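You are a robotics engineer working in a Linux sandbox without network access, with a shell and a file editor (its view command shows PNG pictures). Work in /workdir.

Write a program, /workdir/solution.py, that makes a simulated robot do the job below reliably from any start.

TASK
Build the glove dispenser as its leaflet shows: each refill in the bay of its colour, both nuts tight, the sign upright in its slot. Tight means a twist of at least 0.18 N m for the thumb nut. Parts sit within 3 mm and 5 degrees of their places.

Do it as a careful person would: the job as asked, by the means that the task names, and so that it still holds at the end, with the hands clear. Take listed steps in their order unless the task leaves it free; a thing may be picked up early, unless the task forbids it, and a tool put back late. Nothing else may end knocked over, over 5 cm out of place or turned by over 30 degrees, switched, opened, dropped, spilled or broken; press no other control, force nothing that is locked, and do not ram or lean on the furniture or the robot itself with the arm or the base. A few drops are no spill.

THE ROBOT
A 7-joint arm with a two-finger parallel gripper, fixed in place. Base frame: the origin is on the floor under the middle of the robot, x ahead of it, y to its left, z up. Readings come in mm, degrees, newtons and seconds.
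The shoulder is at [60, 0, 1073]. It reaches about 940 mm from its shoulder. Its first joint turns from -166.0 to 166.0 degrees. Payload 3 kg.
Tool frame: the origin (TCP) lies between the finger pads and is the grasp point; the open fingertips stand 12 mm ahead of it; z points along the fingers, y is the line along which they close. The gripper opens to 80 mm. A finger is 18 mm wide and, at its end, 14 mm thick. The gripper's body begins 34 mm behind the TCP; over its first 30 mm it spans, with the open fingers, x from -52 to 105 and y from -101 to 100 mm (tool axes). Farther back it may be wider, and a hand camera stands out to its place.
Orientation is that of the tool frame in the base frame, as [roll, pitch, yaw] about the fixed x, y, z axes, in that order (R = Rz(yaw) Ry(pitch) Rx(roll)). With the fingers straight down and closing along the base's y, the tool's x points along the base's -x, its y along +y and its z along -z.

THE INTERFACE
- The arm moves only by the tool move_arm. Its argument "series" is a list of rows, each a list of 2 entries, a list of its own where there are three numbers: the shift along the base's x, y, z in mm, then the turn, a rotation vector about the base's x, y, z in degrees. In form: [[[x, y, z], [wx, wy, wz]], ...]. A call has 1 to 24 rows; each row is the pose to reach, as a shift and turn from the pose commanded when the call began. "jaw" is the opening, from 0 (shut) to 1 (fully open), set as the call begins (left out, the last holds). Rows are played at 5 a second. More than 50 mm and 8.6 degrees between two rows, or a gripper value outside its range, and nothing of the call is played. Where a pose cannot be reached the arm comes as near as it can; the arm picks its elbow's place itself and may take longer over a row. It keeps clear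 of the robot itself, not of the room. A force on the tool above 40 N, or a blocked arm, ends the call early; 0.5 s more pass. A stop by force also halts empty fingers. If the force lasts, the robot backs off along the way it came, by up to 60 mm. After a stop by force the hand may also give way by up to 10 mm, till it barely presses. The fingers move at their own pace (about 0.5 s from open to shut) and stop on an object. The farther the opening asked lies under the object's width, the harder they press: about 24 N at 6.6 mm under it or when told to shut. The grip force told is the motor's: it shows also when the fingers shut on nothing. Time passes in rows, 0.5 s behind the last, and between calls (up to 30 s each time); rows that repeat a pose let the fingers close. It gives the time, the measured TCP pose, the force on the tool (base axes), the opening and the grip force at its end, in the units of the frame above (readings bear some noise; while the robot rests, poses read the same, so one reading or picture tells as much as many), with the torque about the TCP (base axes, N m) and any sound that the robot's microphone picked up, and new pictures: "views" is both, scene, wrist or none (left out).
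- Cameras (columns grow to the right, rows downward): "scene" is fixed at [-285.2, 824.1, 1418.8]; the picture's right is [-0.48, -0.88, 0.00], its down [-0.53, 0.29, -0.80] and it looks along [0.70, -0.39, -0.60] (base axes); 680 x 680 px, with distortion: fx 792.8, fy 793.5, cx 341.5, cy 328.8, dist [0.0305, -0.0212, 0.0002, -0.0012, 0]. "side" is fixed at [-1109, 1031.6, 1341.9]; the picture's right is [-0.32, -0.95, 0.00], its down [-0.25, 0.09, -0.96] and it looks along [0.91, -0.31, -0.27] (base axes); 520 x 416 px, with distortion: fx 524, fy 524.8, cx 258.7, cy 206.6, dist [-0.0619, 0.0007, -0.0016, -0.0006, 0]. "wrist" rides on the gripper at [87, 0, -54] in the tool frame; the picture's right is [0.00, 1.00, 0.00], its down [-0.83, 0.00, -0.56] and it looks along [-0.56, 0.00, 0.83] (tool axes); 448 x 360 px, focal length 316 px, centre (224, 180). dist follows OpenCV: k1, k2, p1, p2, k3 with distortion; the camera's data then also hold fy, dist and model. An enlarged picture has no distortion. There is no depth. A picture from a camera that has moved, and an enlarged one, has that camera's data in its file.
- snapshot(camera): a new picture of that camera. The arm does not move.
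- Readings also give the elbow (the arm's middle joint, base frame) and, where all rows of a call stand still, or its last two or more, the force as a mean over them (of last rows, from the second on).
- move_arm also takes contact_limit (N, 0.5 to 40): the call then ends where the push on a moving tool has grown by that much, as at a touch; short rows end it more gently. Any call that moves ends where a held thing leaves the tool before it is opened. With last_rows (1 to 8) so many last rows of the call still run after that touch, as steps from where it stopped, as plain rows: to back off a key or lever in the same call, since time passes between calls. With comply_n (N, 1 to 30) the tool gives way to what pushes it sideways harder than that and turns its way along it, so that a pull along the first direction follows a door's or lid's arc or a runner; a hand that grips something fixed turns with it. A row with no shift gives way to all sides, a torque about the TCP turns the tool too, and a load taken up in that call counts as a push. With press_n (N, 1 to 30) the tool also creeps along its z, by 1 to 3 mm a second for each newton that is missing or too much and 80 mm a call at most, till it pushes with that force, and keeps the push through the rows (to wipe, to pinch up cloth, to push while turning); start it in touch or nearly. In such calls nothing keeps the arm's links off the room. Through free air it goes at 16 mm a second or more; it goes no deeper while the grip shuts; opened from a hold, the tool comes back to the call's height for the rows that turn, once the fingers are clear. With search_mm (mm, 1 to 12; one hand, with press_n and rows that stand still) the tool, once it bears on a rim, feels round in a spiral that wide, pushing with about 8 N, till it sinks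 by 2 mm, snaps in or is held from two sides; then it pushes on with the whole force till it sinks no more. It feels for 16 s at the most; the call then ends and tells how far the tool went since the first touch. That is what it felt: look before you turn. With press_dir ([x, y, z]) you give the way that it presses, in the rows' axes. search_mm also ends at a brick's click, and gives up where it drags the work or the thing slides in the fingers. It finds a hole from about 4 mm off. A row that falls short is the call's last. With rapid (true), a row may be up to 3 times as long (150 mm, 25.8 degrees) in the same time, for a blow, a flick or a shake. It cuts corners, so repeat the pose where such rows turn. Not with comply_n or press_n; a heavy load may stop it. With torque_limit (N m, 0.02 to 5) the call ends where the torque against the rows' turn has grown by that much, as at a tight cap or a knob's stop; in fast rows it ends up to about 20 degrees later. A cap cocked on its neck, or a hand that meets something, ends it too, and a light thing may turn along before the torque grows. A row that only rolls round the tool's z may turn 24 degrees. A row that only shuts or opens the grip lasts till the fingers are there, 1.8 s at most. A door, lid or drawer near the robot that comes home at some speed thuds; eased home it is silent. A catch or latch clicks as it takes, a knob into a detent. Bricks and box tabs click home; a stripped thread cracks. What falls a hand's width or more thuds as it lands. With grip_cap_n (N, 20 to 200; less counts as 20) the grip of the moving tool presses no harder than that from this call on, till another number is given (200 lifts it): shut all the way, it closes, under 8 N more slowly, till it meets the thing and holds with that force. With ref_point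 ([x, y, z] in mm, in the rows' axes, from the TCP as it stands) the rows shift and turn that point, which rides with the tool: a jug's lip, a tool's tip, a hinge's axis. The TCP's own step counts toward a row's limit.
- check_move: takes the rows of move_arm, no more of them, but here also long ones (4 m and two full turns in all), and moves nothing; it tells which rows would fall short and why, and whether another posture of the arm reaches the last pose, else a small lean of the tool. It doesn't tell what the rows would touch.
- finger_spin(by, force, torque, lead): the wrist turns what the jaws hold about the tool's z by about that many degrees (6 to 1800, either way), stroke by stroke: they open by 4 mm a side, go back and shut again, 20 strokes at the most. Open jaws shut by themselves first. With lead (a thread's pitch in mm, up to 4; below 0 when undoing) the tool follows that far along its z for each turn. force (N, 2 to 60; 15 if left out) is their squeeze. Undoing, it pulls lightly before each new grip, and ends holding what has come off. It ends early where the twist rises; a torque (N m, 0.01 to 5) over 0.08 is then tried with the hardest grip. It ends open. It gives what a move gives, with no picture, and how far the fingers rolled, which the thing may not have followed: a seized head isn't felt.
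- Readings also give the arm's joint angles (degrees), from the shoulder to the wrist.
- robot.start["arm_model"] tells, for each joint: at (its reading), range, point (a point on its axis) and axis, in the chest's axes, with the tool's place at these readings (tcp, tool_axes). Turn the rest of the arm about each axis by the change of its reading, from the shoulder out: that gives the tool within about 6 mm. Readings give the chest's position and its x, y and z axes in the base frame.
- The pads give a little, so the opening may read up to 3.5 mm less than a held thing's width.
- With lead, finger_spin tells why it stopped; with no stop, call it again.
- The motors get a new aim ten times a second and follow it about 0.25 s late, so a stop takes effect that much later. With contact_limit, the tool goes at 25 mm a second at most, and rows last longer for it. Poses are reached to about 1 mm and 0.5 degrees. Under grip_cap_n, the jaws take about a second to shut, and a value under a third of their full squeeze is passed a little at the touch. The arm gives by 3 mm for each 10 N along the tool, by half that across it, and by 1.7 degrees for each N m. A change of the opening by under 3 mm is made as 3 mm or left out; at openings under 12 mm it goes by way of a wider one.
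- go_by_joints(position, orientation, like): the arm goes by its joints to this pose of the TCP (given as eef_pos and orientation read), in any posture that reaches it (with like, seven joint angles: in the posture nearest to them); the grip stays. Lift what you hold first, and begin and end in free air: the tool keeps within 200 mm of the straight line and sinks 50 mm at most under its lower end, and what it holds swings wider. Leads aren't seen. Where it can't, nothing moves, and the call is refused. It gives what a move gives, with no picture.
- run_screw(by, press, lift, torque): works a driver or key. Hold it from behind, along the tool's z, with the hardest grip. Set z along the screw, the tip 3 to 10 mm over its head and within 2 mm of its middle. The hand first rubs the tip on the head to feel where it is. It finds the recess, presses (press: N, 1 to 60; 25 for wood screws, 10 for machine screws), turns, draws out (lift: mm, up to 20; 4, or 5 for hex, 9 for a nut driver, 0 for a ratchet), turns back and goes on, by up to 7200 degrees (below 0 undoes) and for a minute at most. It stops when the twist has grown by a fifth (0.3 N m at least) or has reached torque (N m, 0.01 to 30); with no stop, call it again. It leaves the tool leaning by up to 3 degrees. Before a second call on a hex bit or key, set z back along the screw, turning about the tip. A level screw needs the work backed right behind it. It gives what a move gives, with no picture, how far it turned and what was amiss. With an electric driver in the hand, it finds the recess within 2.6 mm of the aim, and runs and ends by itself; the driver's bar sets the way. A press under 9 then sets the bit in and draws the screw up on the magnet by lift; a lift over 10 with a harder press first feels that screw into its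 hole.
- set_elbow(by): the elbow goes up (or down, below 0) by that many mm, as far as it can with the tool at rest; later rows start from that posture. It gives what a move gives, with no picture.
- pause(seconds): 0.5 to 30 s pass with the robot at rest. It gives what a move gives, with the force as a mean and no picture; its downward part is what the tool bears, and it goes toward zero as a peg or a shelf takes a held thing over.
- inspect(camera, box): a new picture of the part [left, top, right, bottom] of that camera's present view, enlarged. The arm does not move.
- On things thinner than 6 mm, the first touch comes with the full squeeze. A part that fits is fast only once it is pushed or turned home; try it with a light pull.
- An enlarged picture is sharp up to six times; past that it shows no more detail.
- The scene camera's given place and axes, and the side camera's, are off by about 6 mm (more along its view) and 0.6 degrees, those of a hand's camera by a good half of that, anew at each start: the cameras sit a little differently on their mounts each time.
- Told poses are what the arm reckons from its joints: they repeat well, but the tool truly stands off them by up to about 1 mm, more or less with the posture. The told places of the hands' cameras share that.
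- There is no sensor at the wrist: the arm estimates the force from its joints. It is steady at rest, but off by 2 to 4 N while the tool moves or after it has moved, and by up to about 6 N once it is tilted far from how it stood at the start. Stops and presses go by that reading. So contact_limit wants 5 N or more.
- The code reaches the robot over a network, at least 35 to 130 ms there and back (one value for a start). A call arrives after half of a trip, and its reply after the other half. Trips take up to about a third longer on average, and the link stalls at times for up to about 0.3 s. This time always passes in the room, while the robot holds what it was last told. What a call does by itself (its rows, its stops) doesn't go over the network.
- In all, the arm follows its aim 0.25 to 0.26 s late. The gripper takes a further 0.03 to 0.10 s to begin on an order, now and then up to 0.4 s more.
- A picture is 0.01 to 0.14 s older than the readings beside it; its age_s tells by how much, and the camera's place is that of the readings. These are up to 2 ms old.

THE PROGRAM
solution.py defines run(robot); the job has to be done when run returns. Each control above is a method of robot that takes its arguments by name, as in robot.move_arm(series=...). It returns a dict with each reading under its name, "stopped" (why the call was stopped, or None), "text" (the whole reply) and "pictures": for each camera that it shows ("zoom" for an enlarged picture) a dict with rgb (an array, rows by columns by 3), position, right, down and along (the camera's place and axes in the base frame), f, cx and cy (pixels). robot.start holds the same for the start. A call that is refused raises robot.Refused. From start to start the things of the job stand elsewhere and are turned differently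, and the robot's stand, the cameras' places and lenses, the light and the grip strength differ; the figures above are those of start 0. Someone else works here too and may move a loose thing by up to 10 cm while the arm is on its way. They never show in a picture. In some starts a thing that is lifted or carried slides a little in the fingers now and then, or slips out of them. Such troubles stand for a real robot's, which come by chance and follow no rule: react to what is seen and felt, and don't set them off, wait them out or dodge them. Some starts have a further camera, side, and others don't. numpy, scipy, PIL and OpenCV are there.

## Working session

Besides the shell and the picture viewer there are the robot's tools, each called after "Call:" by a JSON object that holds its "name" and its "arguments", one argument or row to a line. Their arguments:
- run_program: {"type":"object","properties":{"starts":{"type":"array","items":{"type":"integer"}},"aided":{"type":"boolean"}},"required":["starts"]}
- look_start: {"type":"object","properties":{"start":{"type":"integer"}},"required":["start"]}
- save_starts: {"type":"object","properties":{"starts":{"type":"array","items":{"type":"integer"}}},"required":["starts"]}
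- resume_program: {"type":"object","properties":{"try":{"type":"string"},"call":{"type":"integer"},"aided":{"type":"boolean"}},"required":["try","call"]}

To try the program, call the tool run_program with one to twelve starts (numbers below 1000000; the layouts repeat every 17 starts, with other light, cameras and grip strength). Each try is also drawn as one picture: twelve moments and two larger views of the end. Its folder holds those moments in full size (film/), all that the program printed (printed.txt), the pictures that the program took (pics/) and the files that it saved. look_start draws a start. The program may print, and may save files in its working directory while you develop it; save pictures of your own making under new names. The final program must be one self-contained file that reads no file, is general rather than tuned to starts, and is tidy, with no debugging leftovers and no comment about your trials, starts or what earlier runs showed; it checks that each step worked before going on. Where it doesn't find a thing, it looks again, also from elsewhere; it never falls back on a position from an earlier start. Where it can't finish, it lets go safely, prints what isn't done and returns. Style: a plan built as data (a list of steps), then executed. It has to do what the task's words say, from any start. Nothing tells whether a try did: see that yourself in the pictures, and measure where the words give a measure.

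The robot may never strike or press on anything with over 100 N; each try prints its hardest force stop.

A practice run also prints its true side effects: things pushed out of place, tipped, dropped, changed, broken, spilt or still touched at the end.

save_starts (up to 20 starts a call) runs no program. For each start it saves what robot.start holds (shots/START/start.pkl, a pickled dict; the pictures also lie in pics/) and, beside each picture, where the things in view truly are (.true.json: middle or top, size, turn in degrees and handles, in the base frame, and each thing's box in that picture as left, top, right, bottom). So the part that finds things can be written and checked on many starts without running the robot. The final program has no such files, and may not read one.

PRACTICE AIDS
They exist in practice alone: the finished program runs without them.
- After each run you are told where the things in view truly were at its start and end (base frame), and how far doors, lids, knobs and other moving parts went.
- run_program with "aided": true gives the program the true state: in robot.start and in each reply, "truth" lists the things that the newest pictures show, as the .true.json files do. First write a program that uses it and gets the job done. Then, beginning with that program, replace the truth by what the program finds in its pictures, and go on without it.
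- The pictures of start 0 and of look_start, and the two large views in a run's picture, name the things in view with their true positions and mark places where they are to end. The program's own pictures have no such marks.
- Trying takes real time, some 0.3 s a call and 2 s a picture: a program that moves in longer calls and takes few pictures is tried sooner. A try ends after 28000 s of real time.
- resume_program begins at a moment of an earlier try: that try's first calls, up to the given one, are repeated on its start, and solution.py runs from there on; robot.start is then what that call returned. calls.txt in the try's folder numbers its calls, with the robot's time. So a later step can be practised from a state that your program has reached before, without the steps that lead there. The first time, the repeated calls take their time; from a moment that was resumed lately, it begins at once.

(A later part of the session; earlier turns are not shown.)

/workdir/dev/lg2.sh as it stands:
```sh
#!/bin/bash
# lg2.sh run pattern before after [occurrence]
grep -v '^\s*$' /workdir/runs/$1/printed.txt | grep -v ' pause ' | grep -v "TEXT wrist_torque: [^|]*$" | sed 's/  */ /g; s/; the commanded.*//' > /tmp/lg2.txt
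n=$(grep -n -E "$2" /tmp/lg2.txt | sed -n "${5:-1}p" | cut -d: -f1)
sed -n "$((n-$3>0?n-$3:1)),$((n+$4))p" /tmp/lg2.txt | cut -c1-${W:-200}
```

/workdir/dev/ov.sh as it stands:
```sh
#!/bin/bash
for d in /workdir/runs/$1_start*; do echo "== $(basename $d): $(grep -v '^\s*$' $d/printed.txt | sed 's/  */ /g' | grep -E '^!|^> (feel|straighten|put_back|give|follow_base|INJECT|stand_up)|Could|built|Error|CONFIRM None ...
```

Call:
{"name": "run_program", "arguments": {
  "starts": [35,36,37,38,39,40,41,42,43,44,45,46],
  "aided": true
}}

```text
start 35: the program ran to its end; ended at 976 s after 555 calls; force stops 0; side effects: none; picture: runs/028_start35/film.png
truly, at the start (base frame, mm): dispenser base middle [266.0, 627.0, 774.0], turned 45.0 degrees; side cheek middle [-45.0, 710.0, 760.0], turned -47.0 degrees; side cheek middle [9.0, 651.0, 760.0], turned -47.0 degrees; blue glove refill middle [52.0, 834.0, 760.0], turned -47.0 degrees; green glove refill middle [97.0, 786.0, 760.0], turned -47.0 degrees; orange glove refill middle [141.0, 737.0, 760.0], turned -47.0 degrees; keeper bar middle [423.0, 500.0, 729.0], turned 39.0 degrees; gloves sign middle [532.0, 469.0, 791.0], turned 39.0 degrees; thumb nut middle [432.0, 394.0, 731.0], turned -51.0 degrees; thumb nut middle [386.0, 356.0, 731.0], turned -51.0 degrees; dispenser fittings tray middle [453.0, 463.0, 729.0], turned -51.0 degrees
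truly, at the end (base frame, mm): dispenser base middle [266.0, 626.0, 774.0], turned 45.0 degrees; side cheek middle [344.0, 702.0, 768.0], turned 45.0 degrees; side cheek middle [188.0, 549.0, 768.0], turned 44.0 degrees; blue glove refill middle [224.0, 583.0, 768.0], turned 45.0 degrees; green glove refill middle [266.0, 625.0, 768.0], turned 45.0 degrees; orange glove refill middle [309.0, 667.0, 768.0], turned 45.0 degrees; keeper bar middle [235.0, 656.0, 810.0], turned -135.0 degrees; gloves sign middle [214.0, 679.0, 800.0], turned 45.0 degrees; thumb nut middle [313.0, 733.0, 822.0], turned 142.0 degrees; thumb nut middle [158.0, 580.0, 822.0], turned -36.0 degrees; dispenser fittings tray middle [453.0, 462.0, 729.0], turned -51.0 degrees
truly, parts that move: upper organiser drawer slides from 0 (shut) to 145 (open) mm: 0 at the start, 0 to 0 on the way, 0 at the end; lower organiser drawer slides from 0 (shut) to 145 (open) mm: 0 at the start, 0 to 0 on the way, 0 at the end

start 36: the program ran to its end; ended at 617 s after 388 calls; force stops 0; side effects: none; picture: runs/028_start36/film.png
truly, at the start (base frame, mm): dispenser base middle [423.0, 446.0, 774.0], turned -46.0 degrees; side cheek middle [206.0, 652.0, 760.0], turned -46.0 degrees; side cheek middle [262.0, 594.0, 760.0], turned -46.0 degrees; blue glove refill middle [300.0, 779.0, 760.0], turned -46.0 degrees; green glove refill middle [346.0, 732.0, 760.0], turned -46.0 degrees; orange glove refill middle [392.0, 684.0, 760.0], turned -46.0 degrees; keeper bar middle [624.0, 339.0, 729.0], turned 54.0 degrees; gloves sign middle [737.0, 337.0, 791.0], turned 54.0 degrees; thumb nut middle [660.0, 239.0, 731.0], turned -36.0 degrees; thumb nut middle [625.0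, 190.0, 731.0], turned -36.0 degrees
truly, at the end (base frame, mm): dispenser base middle [423.0, 446.0, 774.0], turned -46.0 degrees; side cheek middle [346.0, 524.0, 768.0], turned 135.0 degrees; side cheek middle [499.0, 368.0, 768.0], turned -45.0 degrees; blue glove refill middle [300.0, 779.0, 760.0], turned -46.0 degrees; green glove refill middle [346.0, 732.0, 760.0], turned -46.0 degrees; orange glove refill middle [392.0, 684.0, 760.0], turned -46.0 degrees; keeper bar middle [624.0, 339.0, 729.0], turned 54.0 degrees; gloves sign middle [737.0, 337.0, 791.0], turned 54.0 degrees; thumb nut middle [660.0, 239.0, 731.0], turned -36.0 degrees; thumb nut middle [625.0, 190.0, 731.0], turned -36.0 degrees; refill tray middle [290.0, 677.0, 725.0], turned -46.0 degrees; packet of large gloves middle [190.0, 886.0, 723.0], its own corners [[175.0, 740.0, 721.0], [253.0, 826.0, 720.0], [129.0, 950.0, 720.0], [46.0, 872.0, 726.0]], 75% lying open; upper organiser drawer middle [517.0, 913.0, 789.0], slid to 0.0 (shut 0.0, open 145.0); lower organiser drawer middle [517.0, 913.0, 739.0], slid to 0.0 (shut 0.0, open 145.0); desk organiser middle [582.0, 854.0, 776.0], turned -45.0 degrees
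truly, parts that move: upper organiser drawer slides from 0 (shut) to 145 (open) mm: 0 at the start, 0 to 0 on the way, 0 at the end; lower organiser drawer slides from 0 (shut) to 145 (open) mm: 0 at the start, 0 to 0 on the way, 0 at the end

start 37: the program ran to its end; ended at 1058 s after 619 calls; force stops 0; side effects: none; picture: runs/028_start37/film.png
truly, at the start (base frame, mm): dispenser base middle [435.0, 538.0, 774.0], turned 65.0 degrees; side cheek middle [122.0, 624.0, 760.0], turned -43.0 degrees; side cheek middle [181.0, 569.0, 760.0], turned -43.0 degrees; blue glove refill middle [211.0, 755.0, 760.0], turned -43.0 degrees; green glove refill middle [259.0, 709.0, 760.0], turned -43.0 degrees; orange glove refill middle [307.0, 664.0, 760.0], turned -43.0 degrees; keeper bar middle [599.0, 355.0, 729.0], turned 39.0 degrees; gloves sign middle [708.0, 324.0, 791.0], turned 39.0 degrees; thumb nut middle [609.0, 249.0, 731.0], turned -51.0 degrees; thumb nut middle [562.0, 211.0, 731.0], turned -51.0 degrees; refill tray middle [205.0, 653.0, 725.0], turned -43.0 degrees
truly, at the end (base frame, mm): dispenser base middle [435.0, 536.0, 774.0], turned 65.0 degrees; side cheek middle [480.0, 634.0, 768.0], turned -115.0 degrees; side cheek middle [388.0, 438.0, 768.0], turned -115.0 degrees; blue glove refill middle [410.0, 481.0, 768.0], turned 65.0 degrees; green glove refill middle [435.0, 536.0, 768.0], turned -115.0 degrees; orange glove refill middle [460.0, 590.0, 768.0], turned 65.0 degrees; keeper bar middle [394.0, 555.0, 810.0], turned 65.0 degrees; gloves sign middle [368.0, 568.0, 799.0], turned 65.0 degrees; thumb nut middle [441.0, 653.0, 822.0], turned 70.0 degrees; thumb nut middle [348.0, 456.0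, 822.0], turned -43.0 degrees; refill tray middle [205.0, 653.0, 725.0], turned -43.0 degrees
truly, parts that move: upper organiser drawer slides from 0 (shut) to 145 (open) mm: 0 at the start, 0 to 0 on the way, 0 at the end; lower organiser drawer slides from 0 (shut) to 145 (open) mm: 0 at the start, 0 to 0 on the way, 0 at the end

start 38: the program ran to its end; ended at 913 s after 541 calls; force stops 1, the hardest at 40 N; side effects: none; picture: runs/028_start38/film.png
truly, at the start (base frame, mm): dispenser base middle [468.0, 521.0, 774.0], turned -138.0 degrees; side cheek middle [150.0, 600.0, 760.0], turned -51.0 degrees; side cheek middle [200.0, 538.0, 760.0], turned -51.0 degrees; blue glove refill middle [256.0, 718.0, 760.0], turned -51.0 degrees; green glove refill middle [297.0, 666.0, 760.0], turned -51.0 degrees; orange glove refill middle [338.0, 615.0, 760.0], turned -51.0 degrees; keeper bar middle [611.0, 338.0, 729.0], turned 35.0 degrees; gloves sign middle [718.0, 300.0, 791.0], turned 35.0 degrees; thumb nut middle [613.0, 232.0, 731.0], turned -55.0 degrees; thumb nut middle [564.0, 197.0, 731.0], turned -55.0 degrees
truly, at the end (base frame, mm): dispenser base middle [468.0, 517.0, 774.0], turned -138.0 degrees; side cheek middle [387.0, 445.0, 768.0], turned 43.0 degrees; side cheek middle [549.0, 591.0, 768.0], turned 42.0 degrees; blue glove refill middle [512.0, 558.0, 768.0], turned 42.0 degrees; green glove refill middle [468.0, 518.0, 768.0], turned 42.0 degrees; orange glove refill middle [424.0, 478.0, 768.0], turned 42.0 degrees; keeper bar middle [498.0, 485.0, 810.0], turned 42.0 degrees; gloves sign middle [518.0, 463.0, 799.0], turned 42.0 degrees; thumb nut middle [416.0, 412.0, 822.0], turned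 52.0 degrees; thumb nut middle [578.0, 558.0, 822.0], turned 73.0 degrees
truly, parts that move: upper organiser drawer slides from 0 (shut) to 145 (open) mm: 0 at the start, 0 to 0 on the way, 0 at the end; lower organiser drawer slides from 0 (shut) to 145 (open) mm: 0 at the start, 0 to 0 on the way, 0 at the end

start 39: the program ran to its end; ended at 974 s after 582 calls; force stops 0; side effects: none; picture: runs/028_start39/film.png
truly, at the start (base frame, mm): dispenser base middle [494.0, 514.0, 774.0], turned -124.0 degrees; side cheek middle [167.0, 625.0, 760.0], turned -46.0 degrees; side cheek middle [223.0, 567.0, 760.0], turned -46.0 degrees; blue glove refill middle [261.0, 752.0, 760.0], turned -46.0 degrees; green glove refill middle [307.0, 704.0, 760.0], turned -46.0 degrees; orange glove refill middle [353.0, 657.0, 760.0], turned -46.0 degrees; keeper bar middle [658.0, 348.0, 729.0], turned 39.0 degrees; gloves sign middle [767.0, 317.0, 791.0], turned 39.0 degrees; thumb nut middle [667.0, 242.0, 731.0], turned -51.0 degrees; thumb nut middle [620.0, 204.0, 731.0], turned -51.0 degrees; dispenser fittings tray middle [688.0, 311.0, 729.0], turned -51.0 degrees
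truly, at the end (base frame, mm): dispenser base middle [495.0, 512.0, 774.0], turned -125.0 degrees; side cheek middle [558.0, 601.0, 768.0], turned 55.0 degrees; side cheek middle [433.0, 423.0, 768.0], turned 55.0 degrees; blue glove refill middle [530.0, 562.0, 768.0], turned -125.0 degrees; green glove refill middle [495.0, 513.0, 768.0], turned 55.0 degrees; orange glove refill middle [461.0, 463.0, 768.0], turned 55.0 degrees; keeper bar middle [531.0, 487.0, 810.0], turned 55.0 degrees; gloves sign middle [556.0, 470.0, 799.0], turned 55.0 degrees; thumb nut middle [468.0, 398.0, 822.0], turned 70.0 degrees; thumb nut middle [593.0, 576.0, 822.0], turned 130.0 degrees; dispenser fittings tray middle [688.0, 311.0, 729.0], turned -51.0 degrees
truly, parts that move: upper organiser drawer slides from 0 (shut) to 145 (open) mm: 0 at the start, 0 to 0 on the way, 0 at the end; lower organiser drawer slides from 0 (shut) to 145 (open) mm: 0 at the start, 0 to 0 on the way, 0 at the end

start 40: the program ran to its end; ended at 933 s after 543 calls; force stops 1, the hardest at 40 N; side effects: none; picture: runs/028_start40/film.png
truly, at the start (base frame, mm): dispenser base middle [469.0, 513.0, 774.0], turned -49.0 degrees; side cheek middle [178.0, 633.0, 760.0], turned -43.0 degrees; side cheek middle [236.0, 579.0, 760.0], turned -43.0 degrees; blue glove refill middle [265.0, 765.0, 760.0], turned -43.0 degrees; green glove refill middle [313.0, 720.0, 760.0], turned -43.0 degrees; orange glove refill middle [362.0, 675.0, 760.0], turned -43.0 degrees; keeper bar middle [635.0, 339.0, 729.0], turned 42.0 degrees; gloves sign middle [746.0, 313.0, 791.0], turned 42.0 degrees; thumb nut middle [649.0, 234.0, 731.0], turned -48.0 degrees;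 thumb nut middle [604.0, 194.0, 731.0], turned -48.0 degrees
truly, at the end (base frame, mm): dispenser base middle [468.0, 513.0, 774.0], turned -49.0 degrees; side cheek middle [541.0, 431.0, 768.0], turned -49.0 degrees; side cheek middle [398.0, 595.0, 768.0], turned 131.0 degrees; blue glove refill middle [429.0, 559.0, 768.0], turned -49.0 degrees; green glove refill middle [468.0, 513.0, 768.0], turned -49.0 degrees; orange glove refill middle [508.0, 468.0, 768.0], turned -49.0 degrees; keeper bar middle [502.0, 542.0, 810.0], turned 131.0 degrees; gloves sign middle [525.0, 561.0, 799.0], turned 131.0 degrees; thumb nut middle [573.0, 459.0, 822.0], turned -113.0 degrees; thumb nut middle [430.0, 624.0, 822.0], turned 164.0 degrees
truly, parts that move: upper organiser drawer slides from 0 (shut) to 145 (open) mm: 0 at the start, 0 to 0 on the way, 0 at the end; lower organiser drawer slides from 0 (shut) to 145 (open) mm: 0 at the start, 0 to 0 on the way, 0 at the end

start 41: the program ran to its end; ended at 928 s after 538 calls; force stops 0; side effects: none; picture: runs/028_start41/film.png
truly, at the start (base frame, mm): dispenser base middle [522.0, 491.0, 774.0], turned 40.0 degrees; side cheek middle [239.0, 629.0, 760.0], turned -44.0 degrees; side cheek middle [297.0, 573.0, 760.0], turned -44.0 degrees; blue glove refill middle [329.0, 759.0, 760.0], turned -44.0 degrees; green glove refill middle [376.0, 713.0, 760.0], turned -44.0 degrees; orange glove refill middle [424.0, 667.0, 760.0], turned -44.0 degrees; keeper bar middle [658.0, 315.0, 729.0], turned 59.0 degrees; gloves sign middle [771.0, 322.0, 791.0], turned 59.0 degrees; thumb nut middle [701.0, 218.0, 731.0], turned -31.0 degrees; thumb nut middle [670.0, 166.0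, 731.0], turned -31.0 degrees
truly, at the end (base frame, mm): dispenser base middle [522.0, 491.0, 774.0], turned 40.0 degrees; side cheek middle [607.0, 561.0, 768.0], turned 40.0 degrees; side cheek middle [439.0, 421.0, 768.0], turned 40.0 degrees; blue glove refill middle [477.0, 453.0, 768.0], turned 39.0 degrees; green glove refill middle [523.0, 491.0, 768.0], turned 39.0 degrees; orange glove refill middle [569.0, 530.0, 768.0], turned 39.0 degrees; keeper bar middle [495.0, 525.0, 810.0], turned 40.0 degrees; gloves sign middle [475.0, 549.0, 800.0], turned 40.0 degrees; thumb nut middle [579.0, 595.0, 822.0], turned 138.0 degrees; thumb nut middle [410.0, 456.0, 822.0], turned -62.0 degrees
truly, parts that move: upper organiser drawer slides from 0 (shut) to 145 (open) mm: 0 at the start, 0 to 0 on the way, 0 at the end; lower organiser drawer slides from 0 (shut) to 145 (open) mm: 0 at the start, 0 to 0 on the way, 0 at the end

start 42: the program ran to its end; ended at 934 s after 527 calls; force stops 0; side effects: none; picture: runs/028_start42/film.png
truly, at the start (base frame, mm): dispenser base middle [476.0, 438.0, 774.0], turned 29.0 degrees; side cheek middle [282.0, 650.0, 760.0], turned -47.0 degrees; side cheek middle [337.0, 591.0, 760.0], turned -47.0 degrees; blue glove refill middle [378.0, 776.0, 760.0], turned -47.0 degrees; green glove refill middle [423.0, 728.0, 760.0], turned -47.0 degrees; orange glove refill middle [468.0, 680.0, 760.0], turned -47.0 degrees; keeper bar middle [652.0, 264.0, 729.0], turned 41.0 degrees; gloves sign middle [762.0, 237.0, 791.0], turned 41.0 degrees; thumb nut middle [665.0, 158.0, 731.0], turned -49.0 degrees; thumb nut middle [620.0, 119.0, 731.0], turned -49.0 degrees
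truly, at the end (base frame, mm): dispenser base middle [476.0, 436.0, 774.0], turned 30.0 degrees; side cheek middle [571.0, 489.0, 768.0], turned 30.0 degrees; side cheek middle [382.0, 381.0, 768.0], turned 29.0 degrees; blue glove refill middle [425.0, 406.0, 768.0], turned 30.0 degrees; green glove refill middle [477.0, 435.0, 768.0], turned 30.0 degrees; orange glove refill middle [529.0, 465.0, 768.0], turned 30.0 degrees; keeper bar middle [455.0, 474.0, 810.0], turned 30.0 degrees; gloves sign middle [440.0, 501.0, 799.0], turned 30.0 degrees; thumb nut middle [549.0, 528.0, 822.0], turned -79.0 degrees; thumb nut middle [360.0, 420.0, 822.0], turned -59.0 degrees
truly, parts that move: upper organiser drawer slides from 0 (shut) to 145 (open) mm: 0 at the start, 0 to 0 on the way, 0 at the end; lower organiser drawer slides from 0 (shut) to 145 (open) mm: 0 at the start, 0 to 0 on the way, 0 at the end

start 43: the program ran to its end; ended at 986 s after 608 calls; force stops 2, the hardest at 53 N; side effects: none; picture: runs/028_start43/film.png
truly, at the start (base frame, mm): dispenser base middle [338.0, 371.0, 774.0], turned 73.0 degrees; side cheek middle [91.0, 542.0, 760.0], turned -46.0 degrees; side cheek middle [147.0, 484.0, 760.0], turned -46.0 degrees; blue glove refill middle [185.0, 669.0, 760.0], turned -46.0 degrees; green glove refill middle [231.0, 622.0, 760.0], turned -46.0 degrees; orange glove refill middle [277.0, 575.0, 760.0], turned -46.0 degrees; keeper bar middle [515.0, 208.0, 729.0], turned 40.0 degrees; gloves sign middle [625.0, 178.0, 791.0], turned 40.0 degrees; thumb nut middle [526.0, 102.0, 731.0], turned -50.0 degrees; thumb nut middle [480.0, 63.0, 731.0], turned -50.0 degrees; dispenser fittings tray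 middle [546.0, 171.0, 729.0], turned -50.0 degrees
truly, at the end (base frame, mm): dispenser base middle [324.0, 362.0, 774.0], turned 69.0 degrees; side cheek middle [286.0, 259.0, 768.0], turned -111.0 degrees; side cheek middle [363.0, 463.0, 768.0], turned -110.0 degrees; blue glove refill middle [303.0, 306.0, 768.0], turned -110.0 degrees; green glove refill middle [324.0, 362.0, 768.0], turned -110.0 degrees; orange glove refill middle [346.0, 418.0, 768.0], turned -111.0 degrees; keeper bar middle [284.0, 378.0, 810.0], turned 70.0 degrees; gloves sign middle [255.0, 388.0, 799.0], turned 69.0 degrees; thumb nut middle [322.0, 479.0, 822.0], turned -77.0 degrees; thumb nut middle [244.0, 275.0, 822.0], turned -75.0 degrees; dispenser fittings tray middle [546.0, 170.0, 729.0], turned -50.0 degrees
truly, parts that move: upper organiser drawer slides from 0 (shut) to 145 (open) mm: 0 at the start, 0 to 0 on the way, 0 at the end; lower organiser drawer slides from 0 (shut) to 145 (open) mm: 0 at the start, 0 to 0 on the way, 0 at the end

start 44: the program ran to its end; ended at 951 s after 557 calls; force stops 0; side effects: none; picture: runs/028_start44/film.png
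truly, at the start (base frame, mm): dispenser base middle [382.0, 492.0, 774.0], turned -157.0 degrees; side cheek middle [96.0, 637.0, 760.0], turned -47.0 degrees; side cheek middle [150.0, 578.0, 760.0], turned -47.0 degrees; blue glove refill middle [192.0, 762.0, 760.0], turned -47.0 degrees; green glove refill middle [237.0, 714.0, 760.0], turned -47.0 degrees; orange glove refill middle [282.0, 665.0, 760.0], turned -47.0 degrees; keeper bar middle [528.0, 294.0, 729.0], turned 28.0 degrees; gloves sign middle [628.0, 242.0, 791.0], turned 28.0 degrees; thumb nut middle [515.0, 189.0, 731.0], turned -62.0 degrees; thumb nut middle [462.0, 161.0, 731.0], turned -62.0 degrees; refill tray middle [180.0, 660.0, 725.0], turned -47.0 degrees
truly, at the end (base frame, mm): dispenser base middle [381.0, 489.0, 774.0], turned -156.0 degrees; side cheek middle [481.0, 534.0, 768.0], turned 23.0 degrees; side cheek middle [281.0, 447.0, 768.0], turned 24.0 degrees; blue glove refill middle [437.0, 513.0, 768.0], turned 24.0 degrees; green glove refill middle [382.0, 489.0, 768.0], turned 24.0 degrees; orange glove refill middle [327.0, 465.0, 768.0], turned 23.0 degrees; keeper bar middle [399.0, 449.0, 810.0], turned 23.0 degrees; gloves sign middle [412.0, 421.0, 799.0], turned -156.0 degrees; thumb nut middle [299.0, 405.0, 822.0], turned 41.0 degrees; thumb nut middle [499.0, 493.0, 822.0], turned 65.0 degrees; refill tray middle [180.0, 660.0, 725.0], turned -47.0 degrees
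truly, parts that move: upper organiser drawer slides from 0 (shut) to 145 (open) mm: 0 at the start, 0 to 0 on the way, 0 at the end; lower organiser drawer slides from 0 (shut) to 145 (open) mm: 0 at the start, 0 to 0 on the way, 0 at the end

start 45: the program ran to its end; ended at 986 s after 556 calls; force stops 0; side effects: none; picture: runs/028_start45/film.png
truly, at the start (base frame, mm): dispenser base middle [318.0, 563.0, 774.0], turned -48.0 degrees; side cheek middle [6.0, 664.0, 760.0], turned -48.0 degrees; side cheek middle [59.0, 605.0, 760.0], turned -48.0 degrees; blue glove refill middle [104.0, 788.0, 760.0], turned -48.0 degrees; green glove refill middle [149.0, 739.0, 760.0], turned -48.0 degrees; orange glove refill middle [193.0, 690.0, 760.0], turned -48.0 degrees; keeper bar middle [479.0, 406.0, 729.0], turned 38.0 degrees; gloves sign middle [588.0, 374.0, 791.0], turned 38.0 degrees; thumb nut middle [487.0, 300.0, 731.0], turned -52.0 degrees; thumb nut middle [440.0, 263.0, 731.0], turned -52.0 degrees; dispenser fittings tray middle [509.0, 369.0, 729.0], turned -52.0 degrees; glove dispenser leaflet middle [685.0, 614.0, 853.0], turned -44.0 degrees
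truly, at the end (base frame, mm): dispenser base middle [317.0, 561.0, 774.0], turned -48.0 degrees; side cheek middle [391.0, 481.0, 768.0], turned 133.0 degrees; side cheek middle [245.0, 643.0, 768.0], turned 132.0 degrees; blue glove refill middle [278.0, 606.0, 768.0], turned 132.0 degrees; green glove refill middle [318.0, 562.0, 768.0], turned 132.0 degrees; orange glove refill middle [358.0, 517.0, 768.0], turned -48.0 degrees; keeper bar middle [350.0, 591.0, 810.0], turned 132.0 degrees; gloves sign middle [372.0, 612.0, 799.0], turned 132.0 degrees; thumb nut middle [423.0, 510.0, 822.0], turned -90.0 degrees; thumb nut middle [277.0, 672.0, 822.0], turned 174.0 degrees; dispenser fittings tray middle [509.0, 368.0, 729.0], turned -52.0 degrees; glove dispenser leaflet middle [685.0, 614.0, 853.0], turned -44.0 degrees
truly, parts that move: upper organiser drawer slides from 0 (shut) to 145 (open) mm: 0 at the start, 0 to 0 on the way, 0 at the end; lower organiser drawer slides from 0 (shut) to 145 (open) mm: 0 at the start, 0 to 0 on the way, 0 at the end

start 46: the program ran to its end; ended at 977 s after 560 calls; force stops 0; side effects: none; picture: runs/028_start46/film.png
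truly, at the start (base frame, mm): dispenser base middle [297.0, 554.0, 774.0], turned -155.0 degrees; side cheek middle [15.0, 692.0, 760.0], turned -47.0 degrees; side cheek middle [70.0, 634.0, 760.0], turned -47.0 degrees; blue glove refill middle [111.0, 818.0, 760.0], turned -47.0 degrees; green glove refill middle [156.0, 770.0, 760.0], turned -47.0 degrees; orange glove refill middle [202.0, 722.0, 760.0], turned -47.0 degrees; keeper bar middle [423.0, 342.0, 729.0], turned 51.0 degrees; gloves sign middle [536.0, 335.0, 791.0], turned 51.0 degrees; thumb nut middle [454.0, 240.0, 731.0], turned -39.0 degrees; thumb nut middle [416.0, 193.0, 731.0], turned -39.0 degrees; dispenser fittings tray middle [460.0, 312.0, 729.0], turned -39.0 degrees
truly, at the end (base frame, mm): dispenser base middle [297.0, 549.0, 774.0], turned -155.0 degrees; side cheek middle [198.0, 504.0, 768.0], turned 24.0 degrees; side cheek middle [396.0, 595.0, 768.0], turned 25.0 degrees; blue glove refill middle [352.0, 575.0, 768.0], turned -155.0 degrees; green glove refill middle [298.0, 550.0, 768.0], turned 25.0 degrees; orange glove refill middle [243.0, 525.0, 768.0], turned 24.0 degrees; keeper bar middle [316.0, 510.0, 810.0], turned 24.0 degrees; gloves sign middle [328.0, 482.0, 799.0], turned -155.0 degrees; thumb nut middle [216.0, 464.0, 822.0], turned 51.0 degrees; thumb nut middle [415.0, 555.0, 822.0], turned 71.0 degrees; dispenser fittings tray middle [460.0, 312.0, 729.0], turned -39.0 degrees
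truly, parts that move: upper organiser drawer slides from 0 (shut) to 145 (open) mm: 0 at the start, 0 to 0 on the way, 0 at the end; lower organiser drawer slides from 0 (shut) to 145 (open) mm: 0 at the start, 0 to 0 on the way, 0 at the end
```

```bash
cd /workdir; dev/ov.sh 028 12; W=210 dev/lg2.sh 028_start36 "^! " 40 30
```

```text
== 028_start35: ! insert: the green refill does not go into its place|The dispenser is built.|
== 028_start36: 8 ! surround: the arm fell short|> give_up|Could not fit the blue refill: the arm fell short.|
== 028_start37: > straighten|! surround: the fingers met something on their way round the green refill|The dispenser is built.|
== 028_start38: > straighten|> feel_round|> straighten|STOP#274|The dispenser is built.|
== 028_start39: > feel_round|The dispenser is built.|
== 028_start40: STOP#214|> straighten|> feel_round|The dispenser is built.|
== 028_start41: The dispenser is built.|
== 028_start42: The dispenser is built.|
== 028_start43: > straighten|STOP#364|! follow_nut: BaseMoved the thumb nut is not where it was|> follow_base|STOP#410|The dispenser is built.|
== 028_start44: > straighten|> feel_round|> straighten|The dispenser is built.|
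== 028_start45: ! take: stopped in row 5: the held thing left the tool|The dispenser is built.|
== 028_start46: 3 > straighten|> feel_round|The dispenser is built.|
 FIT17 refine_base x1 sup 0.96 col 0.50 seen 0.02 moved [-0.05 -0.01 -0.01 -0. -0. -0. ] at [424.01 446.91 732.46] yaw -45.41 pics [109]
> insert
 TRUE side cheek [498.0, 368.0, 875.0] -45.0 0
 #110 t154 move_a 2 [[-8.8, -9.0, -3.1], [-0.2, -0.4, -0.5]] -> [500.1, 369.6, 901.3] F[1.3, -1.5, 0.4] g18.0/38.5 q[36, 16, 4, 127, -2, 30, -3] 
 TRUE side cheek [498.0, 368.0, 870.0] -45.0 0
 #111 t155 move_a 2 [[-0.0, -0.0, -4.9], [0.0, 0.0, 0.0]] -> [500.1, 369.8, 896.1] F[0.7, -1.5, -0.9] g18.0/38.3 q[36, 17, 4, 127, -2, 29, -3] 
 #112 t156 move_a 2 [[0.0, 0.0, 0.0], [0.2, 0.1, 0.0]] -> [500.2, 369.8, 896.3] F[0.3, -2.6, 0.3] g18.0/38.1 q[36, 16, 4, 128, -2, 29, -3] 
 #113 t157 move_a 2 [[0.0, 0.0, 0.0], [-0.1, 0.1, 0.1]] -> [500.1, 369.8, 896.3] F[0.3, -2.6, 0.4] g18.0/37.7 q[36, 16, 4, 128, -2, 29, -3] 
 TRUE side cheek [499.0, 368.0, 861.0] -45.0 0
 #114 t159 move_a 5 [[-0.0, -0.0, -9.0], [0.0, 0.0, 0.0]] {'contact_limit': 10} -> [500.1, 369.7, 887.6] F[-0.1, -2.6, 1.2] g18.0/37.9 q[36, 18, 4, 128, -2, 28, -3] 
 OFF [-0.26 0.04 92.21 -0.17 0.01 -0.09]
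 TRUE side cheek [499.0, 368.0, 775.0] -45.0 0
 #115 t164 move_a 22 [[-0.0, -0.0, -86.2], [0.0, 0.0, 0.0]] {'contact_limit': 10} -> [500.6, 369.7, 801.1] F[1.1, -1.2, 0.0] g18.0/37.8 q[36, 29, 3, 126, -4, 18, -2] 
 OFF [-0.61 -0.37 5.71 -0.27 0.01 -0.09]
 TRUE side cheek [499.0, 368.0, 769.0] -45.0 0
 #116 t166 move_a 6 [[-0.0, -0.0, -8.7], [0.0, 0.0, 0.0]] {'contact_limit': 10} -> [500.7, 370.1, 794.9] F[0.5, -1.2, 4.9] g18.0/37.7 q[36, 30, 3, 126, -4, 17, -2] 
 FIT18 see_load x1 sup 0.98 col 1.00 seen 0.61 moved [0.5 0.23 0.63 0.11 0.02 0.03] at [500.74 369.8 769.1 ] yaw 134.64 pics [118]
 OFF [ 0.22 -0.51 0.14 -0.06 -0.07 0.06]
> let_go
 #119 t168 move_a 2 [[0.0, 0.0, 0.0], [0.0, 0.0, 0.0]] {'jaw': 0.21} -> [500.5, 370.2, 794.9] F[0.6, -1.8, 0.0] g18.0/18.8 q[36, 30, 3, 126, -4, 17, -2] 
 #120 t170 move_a 2 [[0.0, 0.0, 0.0], [0.0, 0.0, 0.0]] {'jaw': 0.28} -> [500.5, 370.2, 794.9] F[0.7, -1.8, 0.0] g22.1/0.0 q[36, 30, 3, 126, -4, 17, -2] 
 #121 t171 move_a 5 [[0.0, 0.0, 40.0], [0.0, 0.0, 0.0]] -> [500.0, 369.6, 832.4] F[0.7, -1.3, -2.6] g22.1/0.3 q[36, 25, 4, 127, -4, 22, -2] 
> check_seat cheek
 #122 t173 move_a 4 [[0.0, 0.0, 61.5], [0.0, 0.0, 0.0]] -> [500.0, 369.7, 893.6] F[-0.1, -2.1, -0.2] g22.1/0.1 q[35, 17, 5, 127, -3, 29, -3] 
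 #123 t174 move_a 4 [[-15.5, -16.9, 63.2], [-11.6, 12.5, -0.1]] {'jaw': 1.0} -> [484.3, 352.5, 957.2] F[1.0, -1.7, 0.7] g79.9/0.1 q[35, 14, 5, 117, -2, 60, -3] 
 FIT19 refit_base x1 sup 0.93 col 0.97 seen 0.54 moved [-0.62 -0.33 -0.18 0.01 0.02 0.05] at [423.33 447.12 732.28] yaw -45.36 pics [125]
 FIT20 seen_in_seat x1 sup 0.97 col 1.00 seen 0.78 moved [-0.23 -0.13 -0.18 0.02 0.41 0.06] at [500.18 369.47 768.56] yaw 134.70 pics [125]
 SEAT cheek [-0.23 -0.13 -0.18 0.02 0.41 0.06]
> fit blue refill
> survey
 PARTS [('sign', [738.1, 339.0, 791.5]), ('blue refill', [298.5, 779.9, 760.8]), ('green refill', [346.8, 734.2, 758.4]), ('orange refill', [391.5, 686.5, 759.7]), ('keeper bar', [624.0, 340.4, 729.5]), ('thumb
 GRASP blue refill cost 1.86 gap 52.0 grip [-0. -0. 33.83] pitch 14 posture [26.75 31.9 ] [258.96 14.05]
> surround blue refill
 GRASP blue refill cost 1.86 gap 52.0 grip [-0. -0. 33.83] pitch 14 posture [26.75 31.9 ] [258.96 14.05]
 #126 t179 move_a 13 [[-185.9, 427.4, -62.9], [16.7, -17.0, -0.2]] {'jaw': 1.0} -> [298.7, 779.8, 894.1] F[-0.5, -2.9, 1.2] g79.9/0.0 q[69, 56, 8, 61, -16, 52, 37] 
 #127 t180 move_a 2 [[-0.2, 0.1, -39.5], [0.3, -0.4, -0.2]] {'jaw': 1.0} -> [297.9, 780.5, 854.8] F[-0.6, -1.5, -0.3] g79.9/0.1 q[70, 60, 7, 61, -17, 48, 39] 
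 FIT21 see_loose x1 sup 1.00 col 1.00 seen 0.70 moved [-1.45 -2.64 -0.74 0.15 -0.03 -0.03] at [301.41 780.7 760.05] yaw 134.35 pics [130]
 GRASP blue refill cost 2.03 gap 48.0 grip [ 0. 0. 34.17] pitch 16 posture [ 29.91 -147.6 ] [ 263.98 -165.55]
 #131 t183 move_a 3 [[0.0, 0.0, 39.4], [0.0, 0.0, 0.0]] -> [298.8, 780.2, 893.7] F[0.7, -2.0, 1.1] g79.9/0.0 q[70, 56, 7, 62, -17, 51, 38] 
 #132 t186 move_a 23 [[2.3, 0.4, 0.5], [-31.1, -20.7, 154.8]] {'jaw': 1.0} -> [298.8, 778.5, 894.7] F[1.5, -2.3, -0.2] g79.9/0.0 q[67, 75, 20, 26, -18, 79, -37] 
! surround: Trouble the arm fell short
> recover
 #134 t188 move_a 1 [[0.0, 0.0, 5.0], [0.0, 0.0, 0.0]] -> [298.4, 778.2, 898.9] F[-0.4, -0.8, -0.5] g79.9/0.1 q[67, 74, 20, 26, -18, 79, -37] 
> fit blue refill
> survey
 #135 t192 move_a 17 [[379.9, -469.7, 124.3], [-17.1, 6.6, -85.5]] {'jaw': 1.0} -> [679.4, 308.3, 1023.5] F[0.3, -2.4, 0.3] g79.9/0.0 q[26, 39, 1, 66, 0, 89, 0] 
 #138 t200 move_a 15 [[-406.5, 378.2, -8.9], [4.4, -3.8, 46.3]] {'jaw': 1.0} -> [272.5, 687.1, 1014.7] F[1.5, -2.5, -0.1] g79.9/0.0 q[61, 42, 19, 64, -12, 83, 6] 
 #141 t206 move_a 16 [[325.9, -471.9, 8.5], [-4.6, 3.9, -50.9]] {'jaw': 1.0} -> [598.3, 214.8, 1023.1] F[0.8, -3.5, 0.0] g79.9/0.1 q[25, 16, -4, 102, 1, 76, -1] 
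> confirm thumb nut
 #144 t210 move_a 7 [[32.5, -45.7, 9.6], [1.5, -1.5, 44.8]] {'jaw': 1.0} -> [630.8, 169.2, 1032.8] F[-0.2, -1.7, 1.0] g79.9/0.0 q[20, 15, -2, 104, -9, 70, -44] 
 CONFIRM [660.84 240.59 732.66]
 #147 t214 move_a 8 [[-68.9, 0.8, -9.7], [-1.6, 1.7, -47.8]] {'jaw': 1.0} -> [561.9, 170.8, 1023.2] F[1.2, -1.8, 1.2] g79.9/0.1 q[22, 8, -4, 114, 0, 73, 0] 
> confirm thumb nut
 #150 t217 move_a 7 [[29.7, -49.3, 10.2], [1.5, -1.4, 44.6]] {'jaw': 1.0} -> [591.5, 120.9, 1033.5] F[0.1, -1.6, 1.2] g79.9/0.1 q[19, 6, -3, 115, -10, 67, -44] 
 CONFIRM [625.56 191.57 733.03]
 #153 t222 move_a 17 [[-465.1, 430.4, 27.4], [-1.7, 0.5, 19.8]] {'jaw': 1.0} -> [126.0, 551.9, 1060.4] F[0.8, -2.9, 1.4] g79.9/0.1 q[52, 12, 33, 104, -6, 80, 5] 
 #157 t229 move_a 16 [[460.0, -374.9, 0.3], [-0.0, -0.1, -64.9]] {'jaw': 1.0} -> [587.3, 176.3, 1061.5] F[1.0, -2.4, -0.4] g79.9/0.2 q[17, 10, 2, 104, 0, 79, 0] 
 PARTS [('sign', [745.2, 348.7, 791.5]), ('blue refill', [300.0, 780.8, 760.1]), ('green refill', [346.2, 733.5, 760.0]), ('orange refill', [392.7, 686.5, 759.4]), ('keeper bar', [624.9, 340.9, 728.5]), ('thumb
 GRASP blue refill cost 2.06 gap 52.0 grip [ 0. 0. 34.17] pitch 16 posture [ 30.2 -147.63] [ 263.98 -165.55]
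> surround blue refill
 GRASP blue refill cost 2.06 gap 52.0 grip [ 0. 0. 34.17] pitch 16 posture [ 30.2 -147.63] [ 263.98 -165.55]
 #161 t236 move_a 23 [[-225.4, 474.7, -131.3], [-2.2, -0.4, 161.8]] {'jaw': 1.0} -> [361.4, 650.5, 929.8] F[-0.9, -2.5, -0.5] g79.9/0.0 q[47, 38, 26, 89, -38, 55, -91] 
 #162 t238 move_a 7 [[-61.5, 129.5, -35.8], [0.2, -0.4, 44.1]] {'jaw': 1.0} -> [299.2, 780.4, 893.6] F[0.0, -3.1, 0.0] g79.9/0.1 q[55, 60, 32, 62, -44, 54, -131] 
 #163 t239 move_a 2 [[0.8, 0.4, -39.3], [0.1, 0.1, 0.0]] {'jaw': 1.0} -> [300.4, 781.2, 854.5] F[0.0, -1.2, -0.4] g79.9/0.0 q[56, 64, 31, 61, -45, 51, -131] 
 FIT22 see_loose x1 sup 0.88 col 0.90 seen 0.82 moved [-0.83 0.8 -0.2 -0.23 -0.04 -0.1 ] at [300.02 779.7 759.9 ] yaw 134.37 pics [165]
 GRASP blue refill cost 2.06 gap 52.0 grip [-0. -0. 33.83] pitch 14 posture [26.4 31.8] [258.96 14.05]
 #166 t242 move_a 3 [[0.0, 0.0, 40.0], [0.0, 0.0, 0.0]] -> [300.5, 781.2, 894.7] F[-0.7, -1.6, 0.1] g79.9/0.1 q[55, 60, 32, 62, -43, 54, -132] 
 #167 t244 move_a 23 [[-0.4, -1.3, -0.1], [20.7, 30.4, -154.6]] {'jaw': 1.0} -> [299.5, 778.3, 894.7] F[0.3, -1.8, 0.5] g79.9/0.1 q[69, 74, 21, 27, -29, 79, -97] 
! surround: Trouble the arm fell short
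> recover
 #169 t246 move_a 1 [[0.0, 0.0, 5.0], [0.0, 0.0, 0.0]] -> [299.8, 777.7, 899.4] F[-0.8, -1.6, -0.8] g79.9/0.0 q[69, 75, 21, 24, -29, 80, -98] 
```

```bash
cd /workdir; W=260 dev/lg2.sh 028_start43 "^> tighten" 2 52; echo ......; W=260 dev/lg2.sh 028_start43 "#410 " 16 22
```

```text
 #355 t417 move_a 2 [[0.0, 0.0, 0.0], [0.0, 0.0, 0.0]] {'jaw': 0.3} -> [264.4, 279.2, 837.2] F[0.3, -0.8, 1.3] g25.4/18.1 q[-25, -9, 87, 165, 30, 18, 50] 
 #356 t418 move_a 2 [[0.0, 0.0, 0.0], [0.0, 0.0, 0.0]] {'jaw': 0.47} -> [264.4, 279.3, 837.2] F[0.3, -0.7, 1.3] g38.3/0.2 q[-25, -9, 87, 165, 30, 18, 50] 
> tighten left thumb nut
 #357 t419 move_a 2 [[0.0, 0.0, 0.0], [0.0, 0.0, 0.0]] {'jaw': 0.47} -> [264.4, 279.2, 837.2] F[0.3, -0.7, 1.3] g38.3/0.0 q[-25, -9, 87, 165, 30, 18, 50] 
 #358 t422 move_a 12 [[0.0, 0.0, 0.0], [-1.5, -0.4, 151.2]] -> [265.0, 279.5, 837.1] F[-1.2, 0.8, -0.5] g38.3/0.0 q[-1, -2, 57, 166, 7, 15, -85] 
> follow_nut thumb nut
 FIT70 see_loose x1 sup 0.90 col 1.00 seen 1.00 moved [ 0.49 1.86 -0.34 -0.26 -0.05 -0. ] at [263.71 278.52 827.75] yaw 72.75 pics [360, 361]
 #362 t424 move_a 2 [[0.0, 0.0, 0.2], [-0.3, 0.4, 0.0]] -> [265.0, 279.5, 837.8] F[-0.7, 0.6, 0.5] g38.3/0.1 q[-1, -3, 57, 166, 7, 16, -85] 
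 #363 t425 move_a 2 [[0.0, 0.0, 0.0], [0.1, 0.2, 0.0]] -> [265.0, 279.4, 837.6] F[-0.5, 0.5, 0.7] g38.3/0.0 q[0, -3, 56, 165, 8, 16, -86] 
 HEIGHT follow_nut 5.859869866898862
 TRUE dispenser base [329.0, 366.0, 774.0] 70.0 0
 TRUE side cheek [292.0, 263.0, 768.0] -110.0 0
 TRUE side cheek [366.0, 468.0, 768.0] -109.0 0
 TRUE blue glove refill [309.0, 310.0, 768.0] -110.0 0
 TRUE green glove refill [329.0, 366.0, 768.0] -109.0 0
 TRUE orange glove refill [350.0, 423.0, 768.0] -110.0 0
 TRUE keeper bar [287.0, 381.0, 810.0] 70.0 0
 TRUE thumb nut [251.0, 278.0, 828.0] 110.0 0
 #364 t433 finger {'by': 1800, 'force': 60, 'torque': 0.35, 'lead': 1.0} -> [251.4, 278.3, 836.0] F[0.1, -1.5, -1.3] g25.1/29.5 q[-19, -10, 84, 166, 32, 18, 103] the force on the tool passed its limit at 42 N (the readings are from after the stop)
 TEXT wrist_torque: [-0.01, 0.02, 0.1] | stops so far: 1, the hardest at 42 N | stopped: the force on the tool passed its limit at 42 N (the readings are from after the stop)
 #365 t434 move_a 2 [[0.0, 0.0, 0.0], [0.0, 0.0, 0.0]] {'jaw': 0.47} -> [251.4, 278.3, 836.0] F[0.1, 0.2, 1.0] g38.1/0.2 q[-20, -10, 84, 166, 32, 18, 103] 
 #366 t438 move_a 15 [[0.0, 0.0, 0.0], [-0.2, -0.5, 203.7]] -> [251.9, 279.0, 835.9] F[-0.2, -1.6, 1.5] g38.1/0.1 q[10, -3, 48, 167, 9, 15, -85] 
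> follow_nut thumb nut
 FIT71 see_loose x9 sup 0.34 col 1.00 seen 1.00 moved [-4.49 -5.57 0.94 0.19 -0.2 -0. ] at [267.69 272.59 827.12] yaw 72.75 pics [368, 369]
! follow_nut: BaseMoved the thumb nut is not where it was
> recover
 #371 t442 move_a 7 [[0.0, 0.0, 55.3], [0.0, 0.0, 0.0]] -> [251.5, 278.9, 891.6] F[-0.7, -1.1, -1.1] g38.1/0.1 q[18, -19, 44, 166, 26, 30, -97] 
> follow_base
> find_base
 #372 t447 move_a 19 [[150.8, -195.0, 175.3], [0.4, 0.4, -134.2]] {'jaw': 1.0} -> [402.4, 83.4, 1066.2] F[-0.3, -1.5, 0.8] g79.7/0.0 q[-16, -40, 28, 152, 19, 65, -2] 
 SPOT None
 #374 t451 move_a 10 [[-31.9, 329.5, -13.6], [-4.9, 9.5, 53.1]] {'jaw': 1.0} -> [370.7, 413.6, 1053.2] F[-1.1, -0.4, 2.1] g79.7/0.1 q[-3, 3, 56, 118, -2, 71, 2] 
 SPOT (0.9, np.float64(0.44), array([330.37, 363.68, 730.77]), 70.34)
 #378 t457 move_a 6 [[-117.5, -149.6, -61.3], [7.8, -5.8, 0.2]] {'jaw': 1.0} -> [253.0, 263.5, 991.8] F[1.0, 0.2, 1.3] g79.7/0.1 q[15, -43, 41, 162, 32, 58, -24] 
 SPOT (0.84, np.float64(0.56), array([330.49, 364.14, 731.44]), 70.27)
> tighten left thumb nut
> surround thumb nut
 GRASP thumb nut cost 0.17 gap 44.0 grip [-0. 0. 9.5] pitch 0 posture [469.55 64.91] [469.55 64.91]
 #381 t463 move_a 10 [[-0.8, 12.8, -94.8], [0.1, -0.4, -63.1]] {'jaw': 1.0} -> [252.4, 276.6, 897.2] F[-0.1, -0.9, 1.6] g79.7/0.0 q[-2, -33, 67, 164, 49, 42, 31] 
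 FIT72 see_loose x1 sup 0.94 col 1.00 seen 1.00 moved [ 0.13 -0.07 0.34 0.2 -0.03 0. ] at [252.38 276.5 827.82] yaw 70.27 pics [383, 384]
 GRASP thumb nut cost 0.17 gap 44.0 grip [-0. 0. 9.5] pitch 0 posture [469.45 64.9 ] [469.55 64.91]
 #385 t465 move_a 4 [[-0.0, -0.1, -42.0], [-0.0, -0.1, 0.2]] {'jaw': 0.55} -> [252.4, 276.1, 855.3] F[0.6, -2.3, 2.2] g43.5/0.1 q[-12, -22, 80, 164, 50, 29, 31] 
 FIT73 see_loose x1 sup 0.94 col 1.00 seen 1.00 moved [-0.07 0.01 -0.13 0.18 0.07 -0. ] at [252.34 276.43 827.69] yaw 70.27 pics [387, 388]
 #389 t468 move_a 4 [[-0.0, -0.0, -18.2], [0.0, 0.0, 0.0]] {'contact_limit': 7} -> [252.5, 276.1, 836.7] F[0.9, -0.9, 1.5] g43.5/0.2 q[-23, -17, 90, 164, 48, 23, 32] 
 #390 t469 move_a 2 [[0.0, 0.0, 0.0], [0.0, 0.0, 0.0]] {'jaw': 0.47} -> [252.4, 276.0, 836.7] F[0.7, -0.8, 1.0] g37.5/0.1 q[-22, -17, 90, 164, 48, 23, 31] 
 #391 t472 move_a 10 [[0.0, 0.0, 0.0], [0.2, -0.0, 132.4]] -> [252.2, 276.2, 836.5] F[-0.5, -1.3, 0.6] g37.5/0.2 q[-1, -5, 60, 167, 16, 16, -79] 
> follow_nut thumb nut
 FIT74 see_loose x1 sup 0.94 col 1.00 seen 1.00 moved [ 0.63 0.98 -0.73 -0.47 0.09 0. ] at [251.63 277.36 826.97] yaw 70.27 pics [393, 394]
 #395 t474 move_a 2 [[0.0, 0.0, -0.1], [-0.3, -0.3, 0.0]] -> [252.2, 276.2, 836.6] F[-0.2, -0.7, 0.6] g37.5/0.0 q[-2, -5, 61, 167, 14, 16, -77] 
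 #396 t475 move_a 2 [[0.0, 0.0, 0.0], [0.2, 0.1, 0.0]] -> [252.1, 276.2, 836.6] F[-0.2, -0.8, 0.6] g37.5/0.1 q[-2, -5, 61, 167, 14, 16, -77] 
 #397 t476 move_a 2 [[0.0, 0.0, 0.0], [0.2, 0.1, 0.0]] -> [252.1, 276.1, 836.5] F[-0.2, -0.5, 0.5] g37.5/0.1 q[-1, -5, 61, 167, 16, 15, -78] 
 #398 t477 move_a 2 [[0.0, 0.0, 0.0], [-0.1, 0.2, 0.0]] -> [252.1, 276.1, 836.5] F[-0.4, 0.5, 0.6] g37.5/0.0 q[-1, -5, 60, 167, 16, 16, -79] 
 #399 t478 move_a 2 [[0.0, 0.0, 0.0], [-0.2, -0.2, 0.0]] -> [252.2, 276.1, 836.5] F[-0.3, 0.5, 0.6] g37.5/0.2 q[-1, -5, 60, 167, 16, 16, -79] 
 #400 t479 move_a 2 [[0.0, 0.0, 0.0], [-0.2, -0.2, 0.0]] -> [252.1, 276.3, 836.6] F[-0.2, 0.3, 0.5] g37.5/0.1 q[-2, -5, 61, 167, 14, 16, -77] 
 #401 t480 move_a 2 [[0.0, 0.0, 0.0], [0.2, 0.1, 0.0]] -> [252.1, 276.2, 836.5] F[-0.3, 0.3, 0.6] g37.5/0.1 q[-2, -5, 61, 167, 14, 16, -77] 
......
 TEXT mean force: [-0.52, 0.37, -0.7] | wrist_torque: [-0.08, 0.07, 0.14] | stops so far: 1, the hardest at 42 N | fingers rolled: 1080.0 | strokes: 7
 #403 t545 move_a 2 [[0.0, 0.0, 0.0], [0.0, 0.0, 0.0]] {'jaw': 0.47} -> [250.6, 277.6, 833.2] F[-0.5, 0.3, -0.6] g38.6/0.1 q[11, -3, 47, 168, 10, 14, 106] 
 #404 t549 move_a 15 [[0.0, 0.0, 0.0], [0.0, -3.4, 206.5]] -> [250.2, 277.6, 832.7] F[0.3, -1.4, 2.3] g38.6/0.1 q[27, -2, 31, 168, 8, 13, -100] 
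> follow_nut thumb nut
 FIT75 see_loose x1 sup 0.94 col 1.00 seen 1.00 moved [-1.19 1.55 0.65 -0.09 -0.11 -0. ] at [249.77 276.77 824.32] yaw 70.27 pics [406, 407]
 #408 t551 move_a 2 [[0.0, 0.0, 1.0], [-1.3, -0.0, -0.0]] -> [250.7, 276.6, 834.5] F[-0.2, -1.0, 0.7] g38.6/0.0 q[26, -2, 31, 167, 4, 15, -96] 
 #409 t552 move_a 2 [[-0.2, 0.6, -0.0], [0.0, 0.0, 0.0]] -> [249.9, 277.8, 834.3] F[-0.1, -1.4, 0.7] g38.6/0.0 q[26, -2, 31, 167, 4, 15, -96] 
 HEIGHT follow_nut 2.698978923079494
 TRUE dispenser base [325.0, 362.0, 774.0] 69.0 0
 TRUE side cheek [287.0, 260.0, 768.0] -111.0 0
 TRUE side cheek [364.0, 464.0, 768.0] -110.0 0
 TRUE blue glove refill [304.0, 307.0, 768.0] -110.0 0
 TRUE green glove refill [325.0, 363.0, 768.0] -110.0 0
 TRUE orange glove refill [347.0, 419.0, 768.0] -111.0 0
 TRUE keeper bar [284.0, 379.0, 810.0] 70.0 0
 TRUE thumb nut [245.0, 276.0, 823.0] -125.0 0
 #410 t589 finger {'by': 1260, 'force': 60, 'torque': 0.35, 'lead': 1.0} -> [246.1, 276.1, 831.2] F[1.9, -1.5, 0.6] g24.6/29.4 q[6, -3, 52, 168, 4, 15, -45] the force on the tool passed its limit at 53 N (the readings are from after the stop)
 TEXT wrist_torque: [0.0, 0.09, 0.08] | stops so far: 2, the hardest at 53 N | stopped: the force on the tool passed its limit at 53 N (the readings are from after the stop)
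 #411 t590 move_a 2 [[0.0, 0.0, 0.0], [0.0, 0.0, 0.0]] {'jaw': 0.47} -> [246.1, 276.1, 831.2] F[0.4, -0.4, 0.7] g37.5/0.0 q[6, -3, 52, 168, 4, 15, -45] 
 #412 t592 move_a 5 [[0.0, 0.0, 0.0], [-0.6, 1.0, 56.1]] -> [246.0, 276.4, 830.9] F[-0.7, 0.7, 1.9] g37.5/0.0 q[12, -2, 45, 168, 1, 14, -99] 
> follow_nut thumb nut
 FIT76 see_loose x2 sup 0.91 col 1.00 seen 1.00 moved [-3.02 3.09 1.43 -0.13 -0.11 -0. ] at [245.84 274.97 822.64] yaw 70.27 pics [415, 416]
 #417 t595 move_a 2 [[0.0, 0.0, 1.2], [1.0, 0.8, -0.0]] -> [245.9, 276.2, 832.0] F[-0.8, 0.4, 1.5] g37.5/0.0 q[14, -3, 45, 168, 8, 14, -104] 
 HEIGHT follow_nut 1.0215811636381886
> stands_fast
 #418 t596 move_a 2 [[0.0, 0.0, 0.0], [0.0, 0.0, 0.0]] {'jaw': 0.0} -> [245.9, 276.1, 832.0] F[0.1, 0.0, 1.6] g24.8/28.6 q[14, -3, 45, 168, 8, 14, -104] 
 TRUE thumb nut [245.0, 276.0, 823.0] 179.0 0
 #419 t598 move_a 9 [[0.0, 0.0, 0.0], [0.1, 0.2, -55.0]] -> [246.1, 276.3, 831.9] F[-1.1, 0.2, 0.3] g24.8/29.1 q[10, -3, 48, 168, 9, 14, -50] 
 TRUE thumb nut [245.0, 276.0, 823.0] 173.0 0
 #420 t599 move_a 2 [[0.0, 0.0, 0.0], [0.0, 0.0, -7.0]] -> [246.2, 276.3, 831.9] F[-0.3, -0.6, -0.1] g24.8/29.2 q[10, -3, 49, 168, 9, 14, -43] 
 TRUE thumb nut [245.0, 276.0, 823.0] 166.0 0
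 #421 t600 move_a 2 [[0.0, 0.0, 0.0], [0.0, 0.0, -7.0]] -> [246.2, 276.3, 831.8] F[0.7, 1.0, -0.8] g24.8/28.8 q[9, -3, 50, 168, 9, 14, -36] 
 TRUE thumb nut [245.0, 276.0, 823.0] 158.0 0
 #422 t601 move_a 2 [[0.0, 0.0, 0.0], [0.0, 0.0, -7.0]] -> [246.2, 276.3, 831.8] F[0.0, -0.5, 0.3] g24.6/28.6 q[8, -3, 50, 168, 9, 14, -29] 
 TRUE thumb nut [245.0, 276.0, 823.0] 151.0 0
 #423 t602 move_a 2 [[0.0, 0.0, 0.0], [0.0, 0.0, -7.0]] -> [246.2, 276.2, 831.8] F[0.7, 0.2, 1.1] g24.6/29.0 q[8, -3, 51, 168, 9, 14, -22] 
 TRUE thumb nut [245.0, 276.0, 823.0] 144.0 0
 #424 t603 move_a 2 [[0.0, 0.0, 0.0], [0.0, 0.0, -7.0]] -> [246.3, 276.2, 831.8] F[-0.3, 0.5, -0.9] g24.6/29.0 q[7, -3, 51, 168, 9, 14, -15] 
 TRUE thumb nut [245.0, 276.0, 823.0] 137.0 0
```

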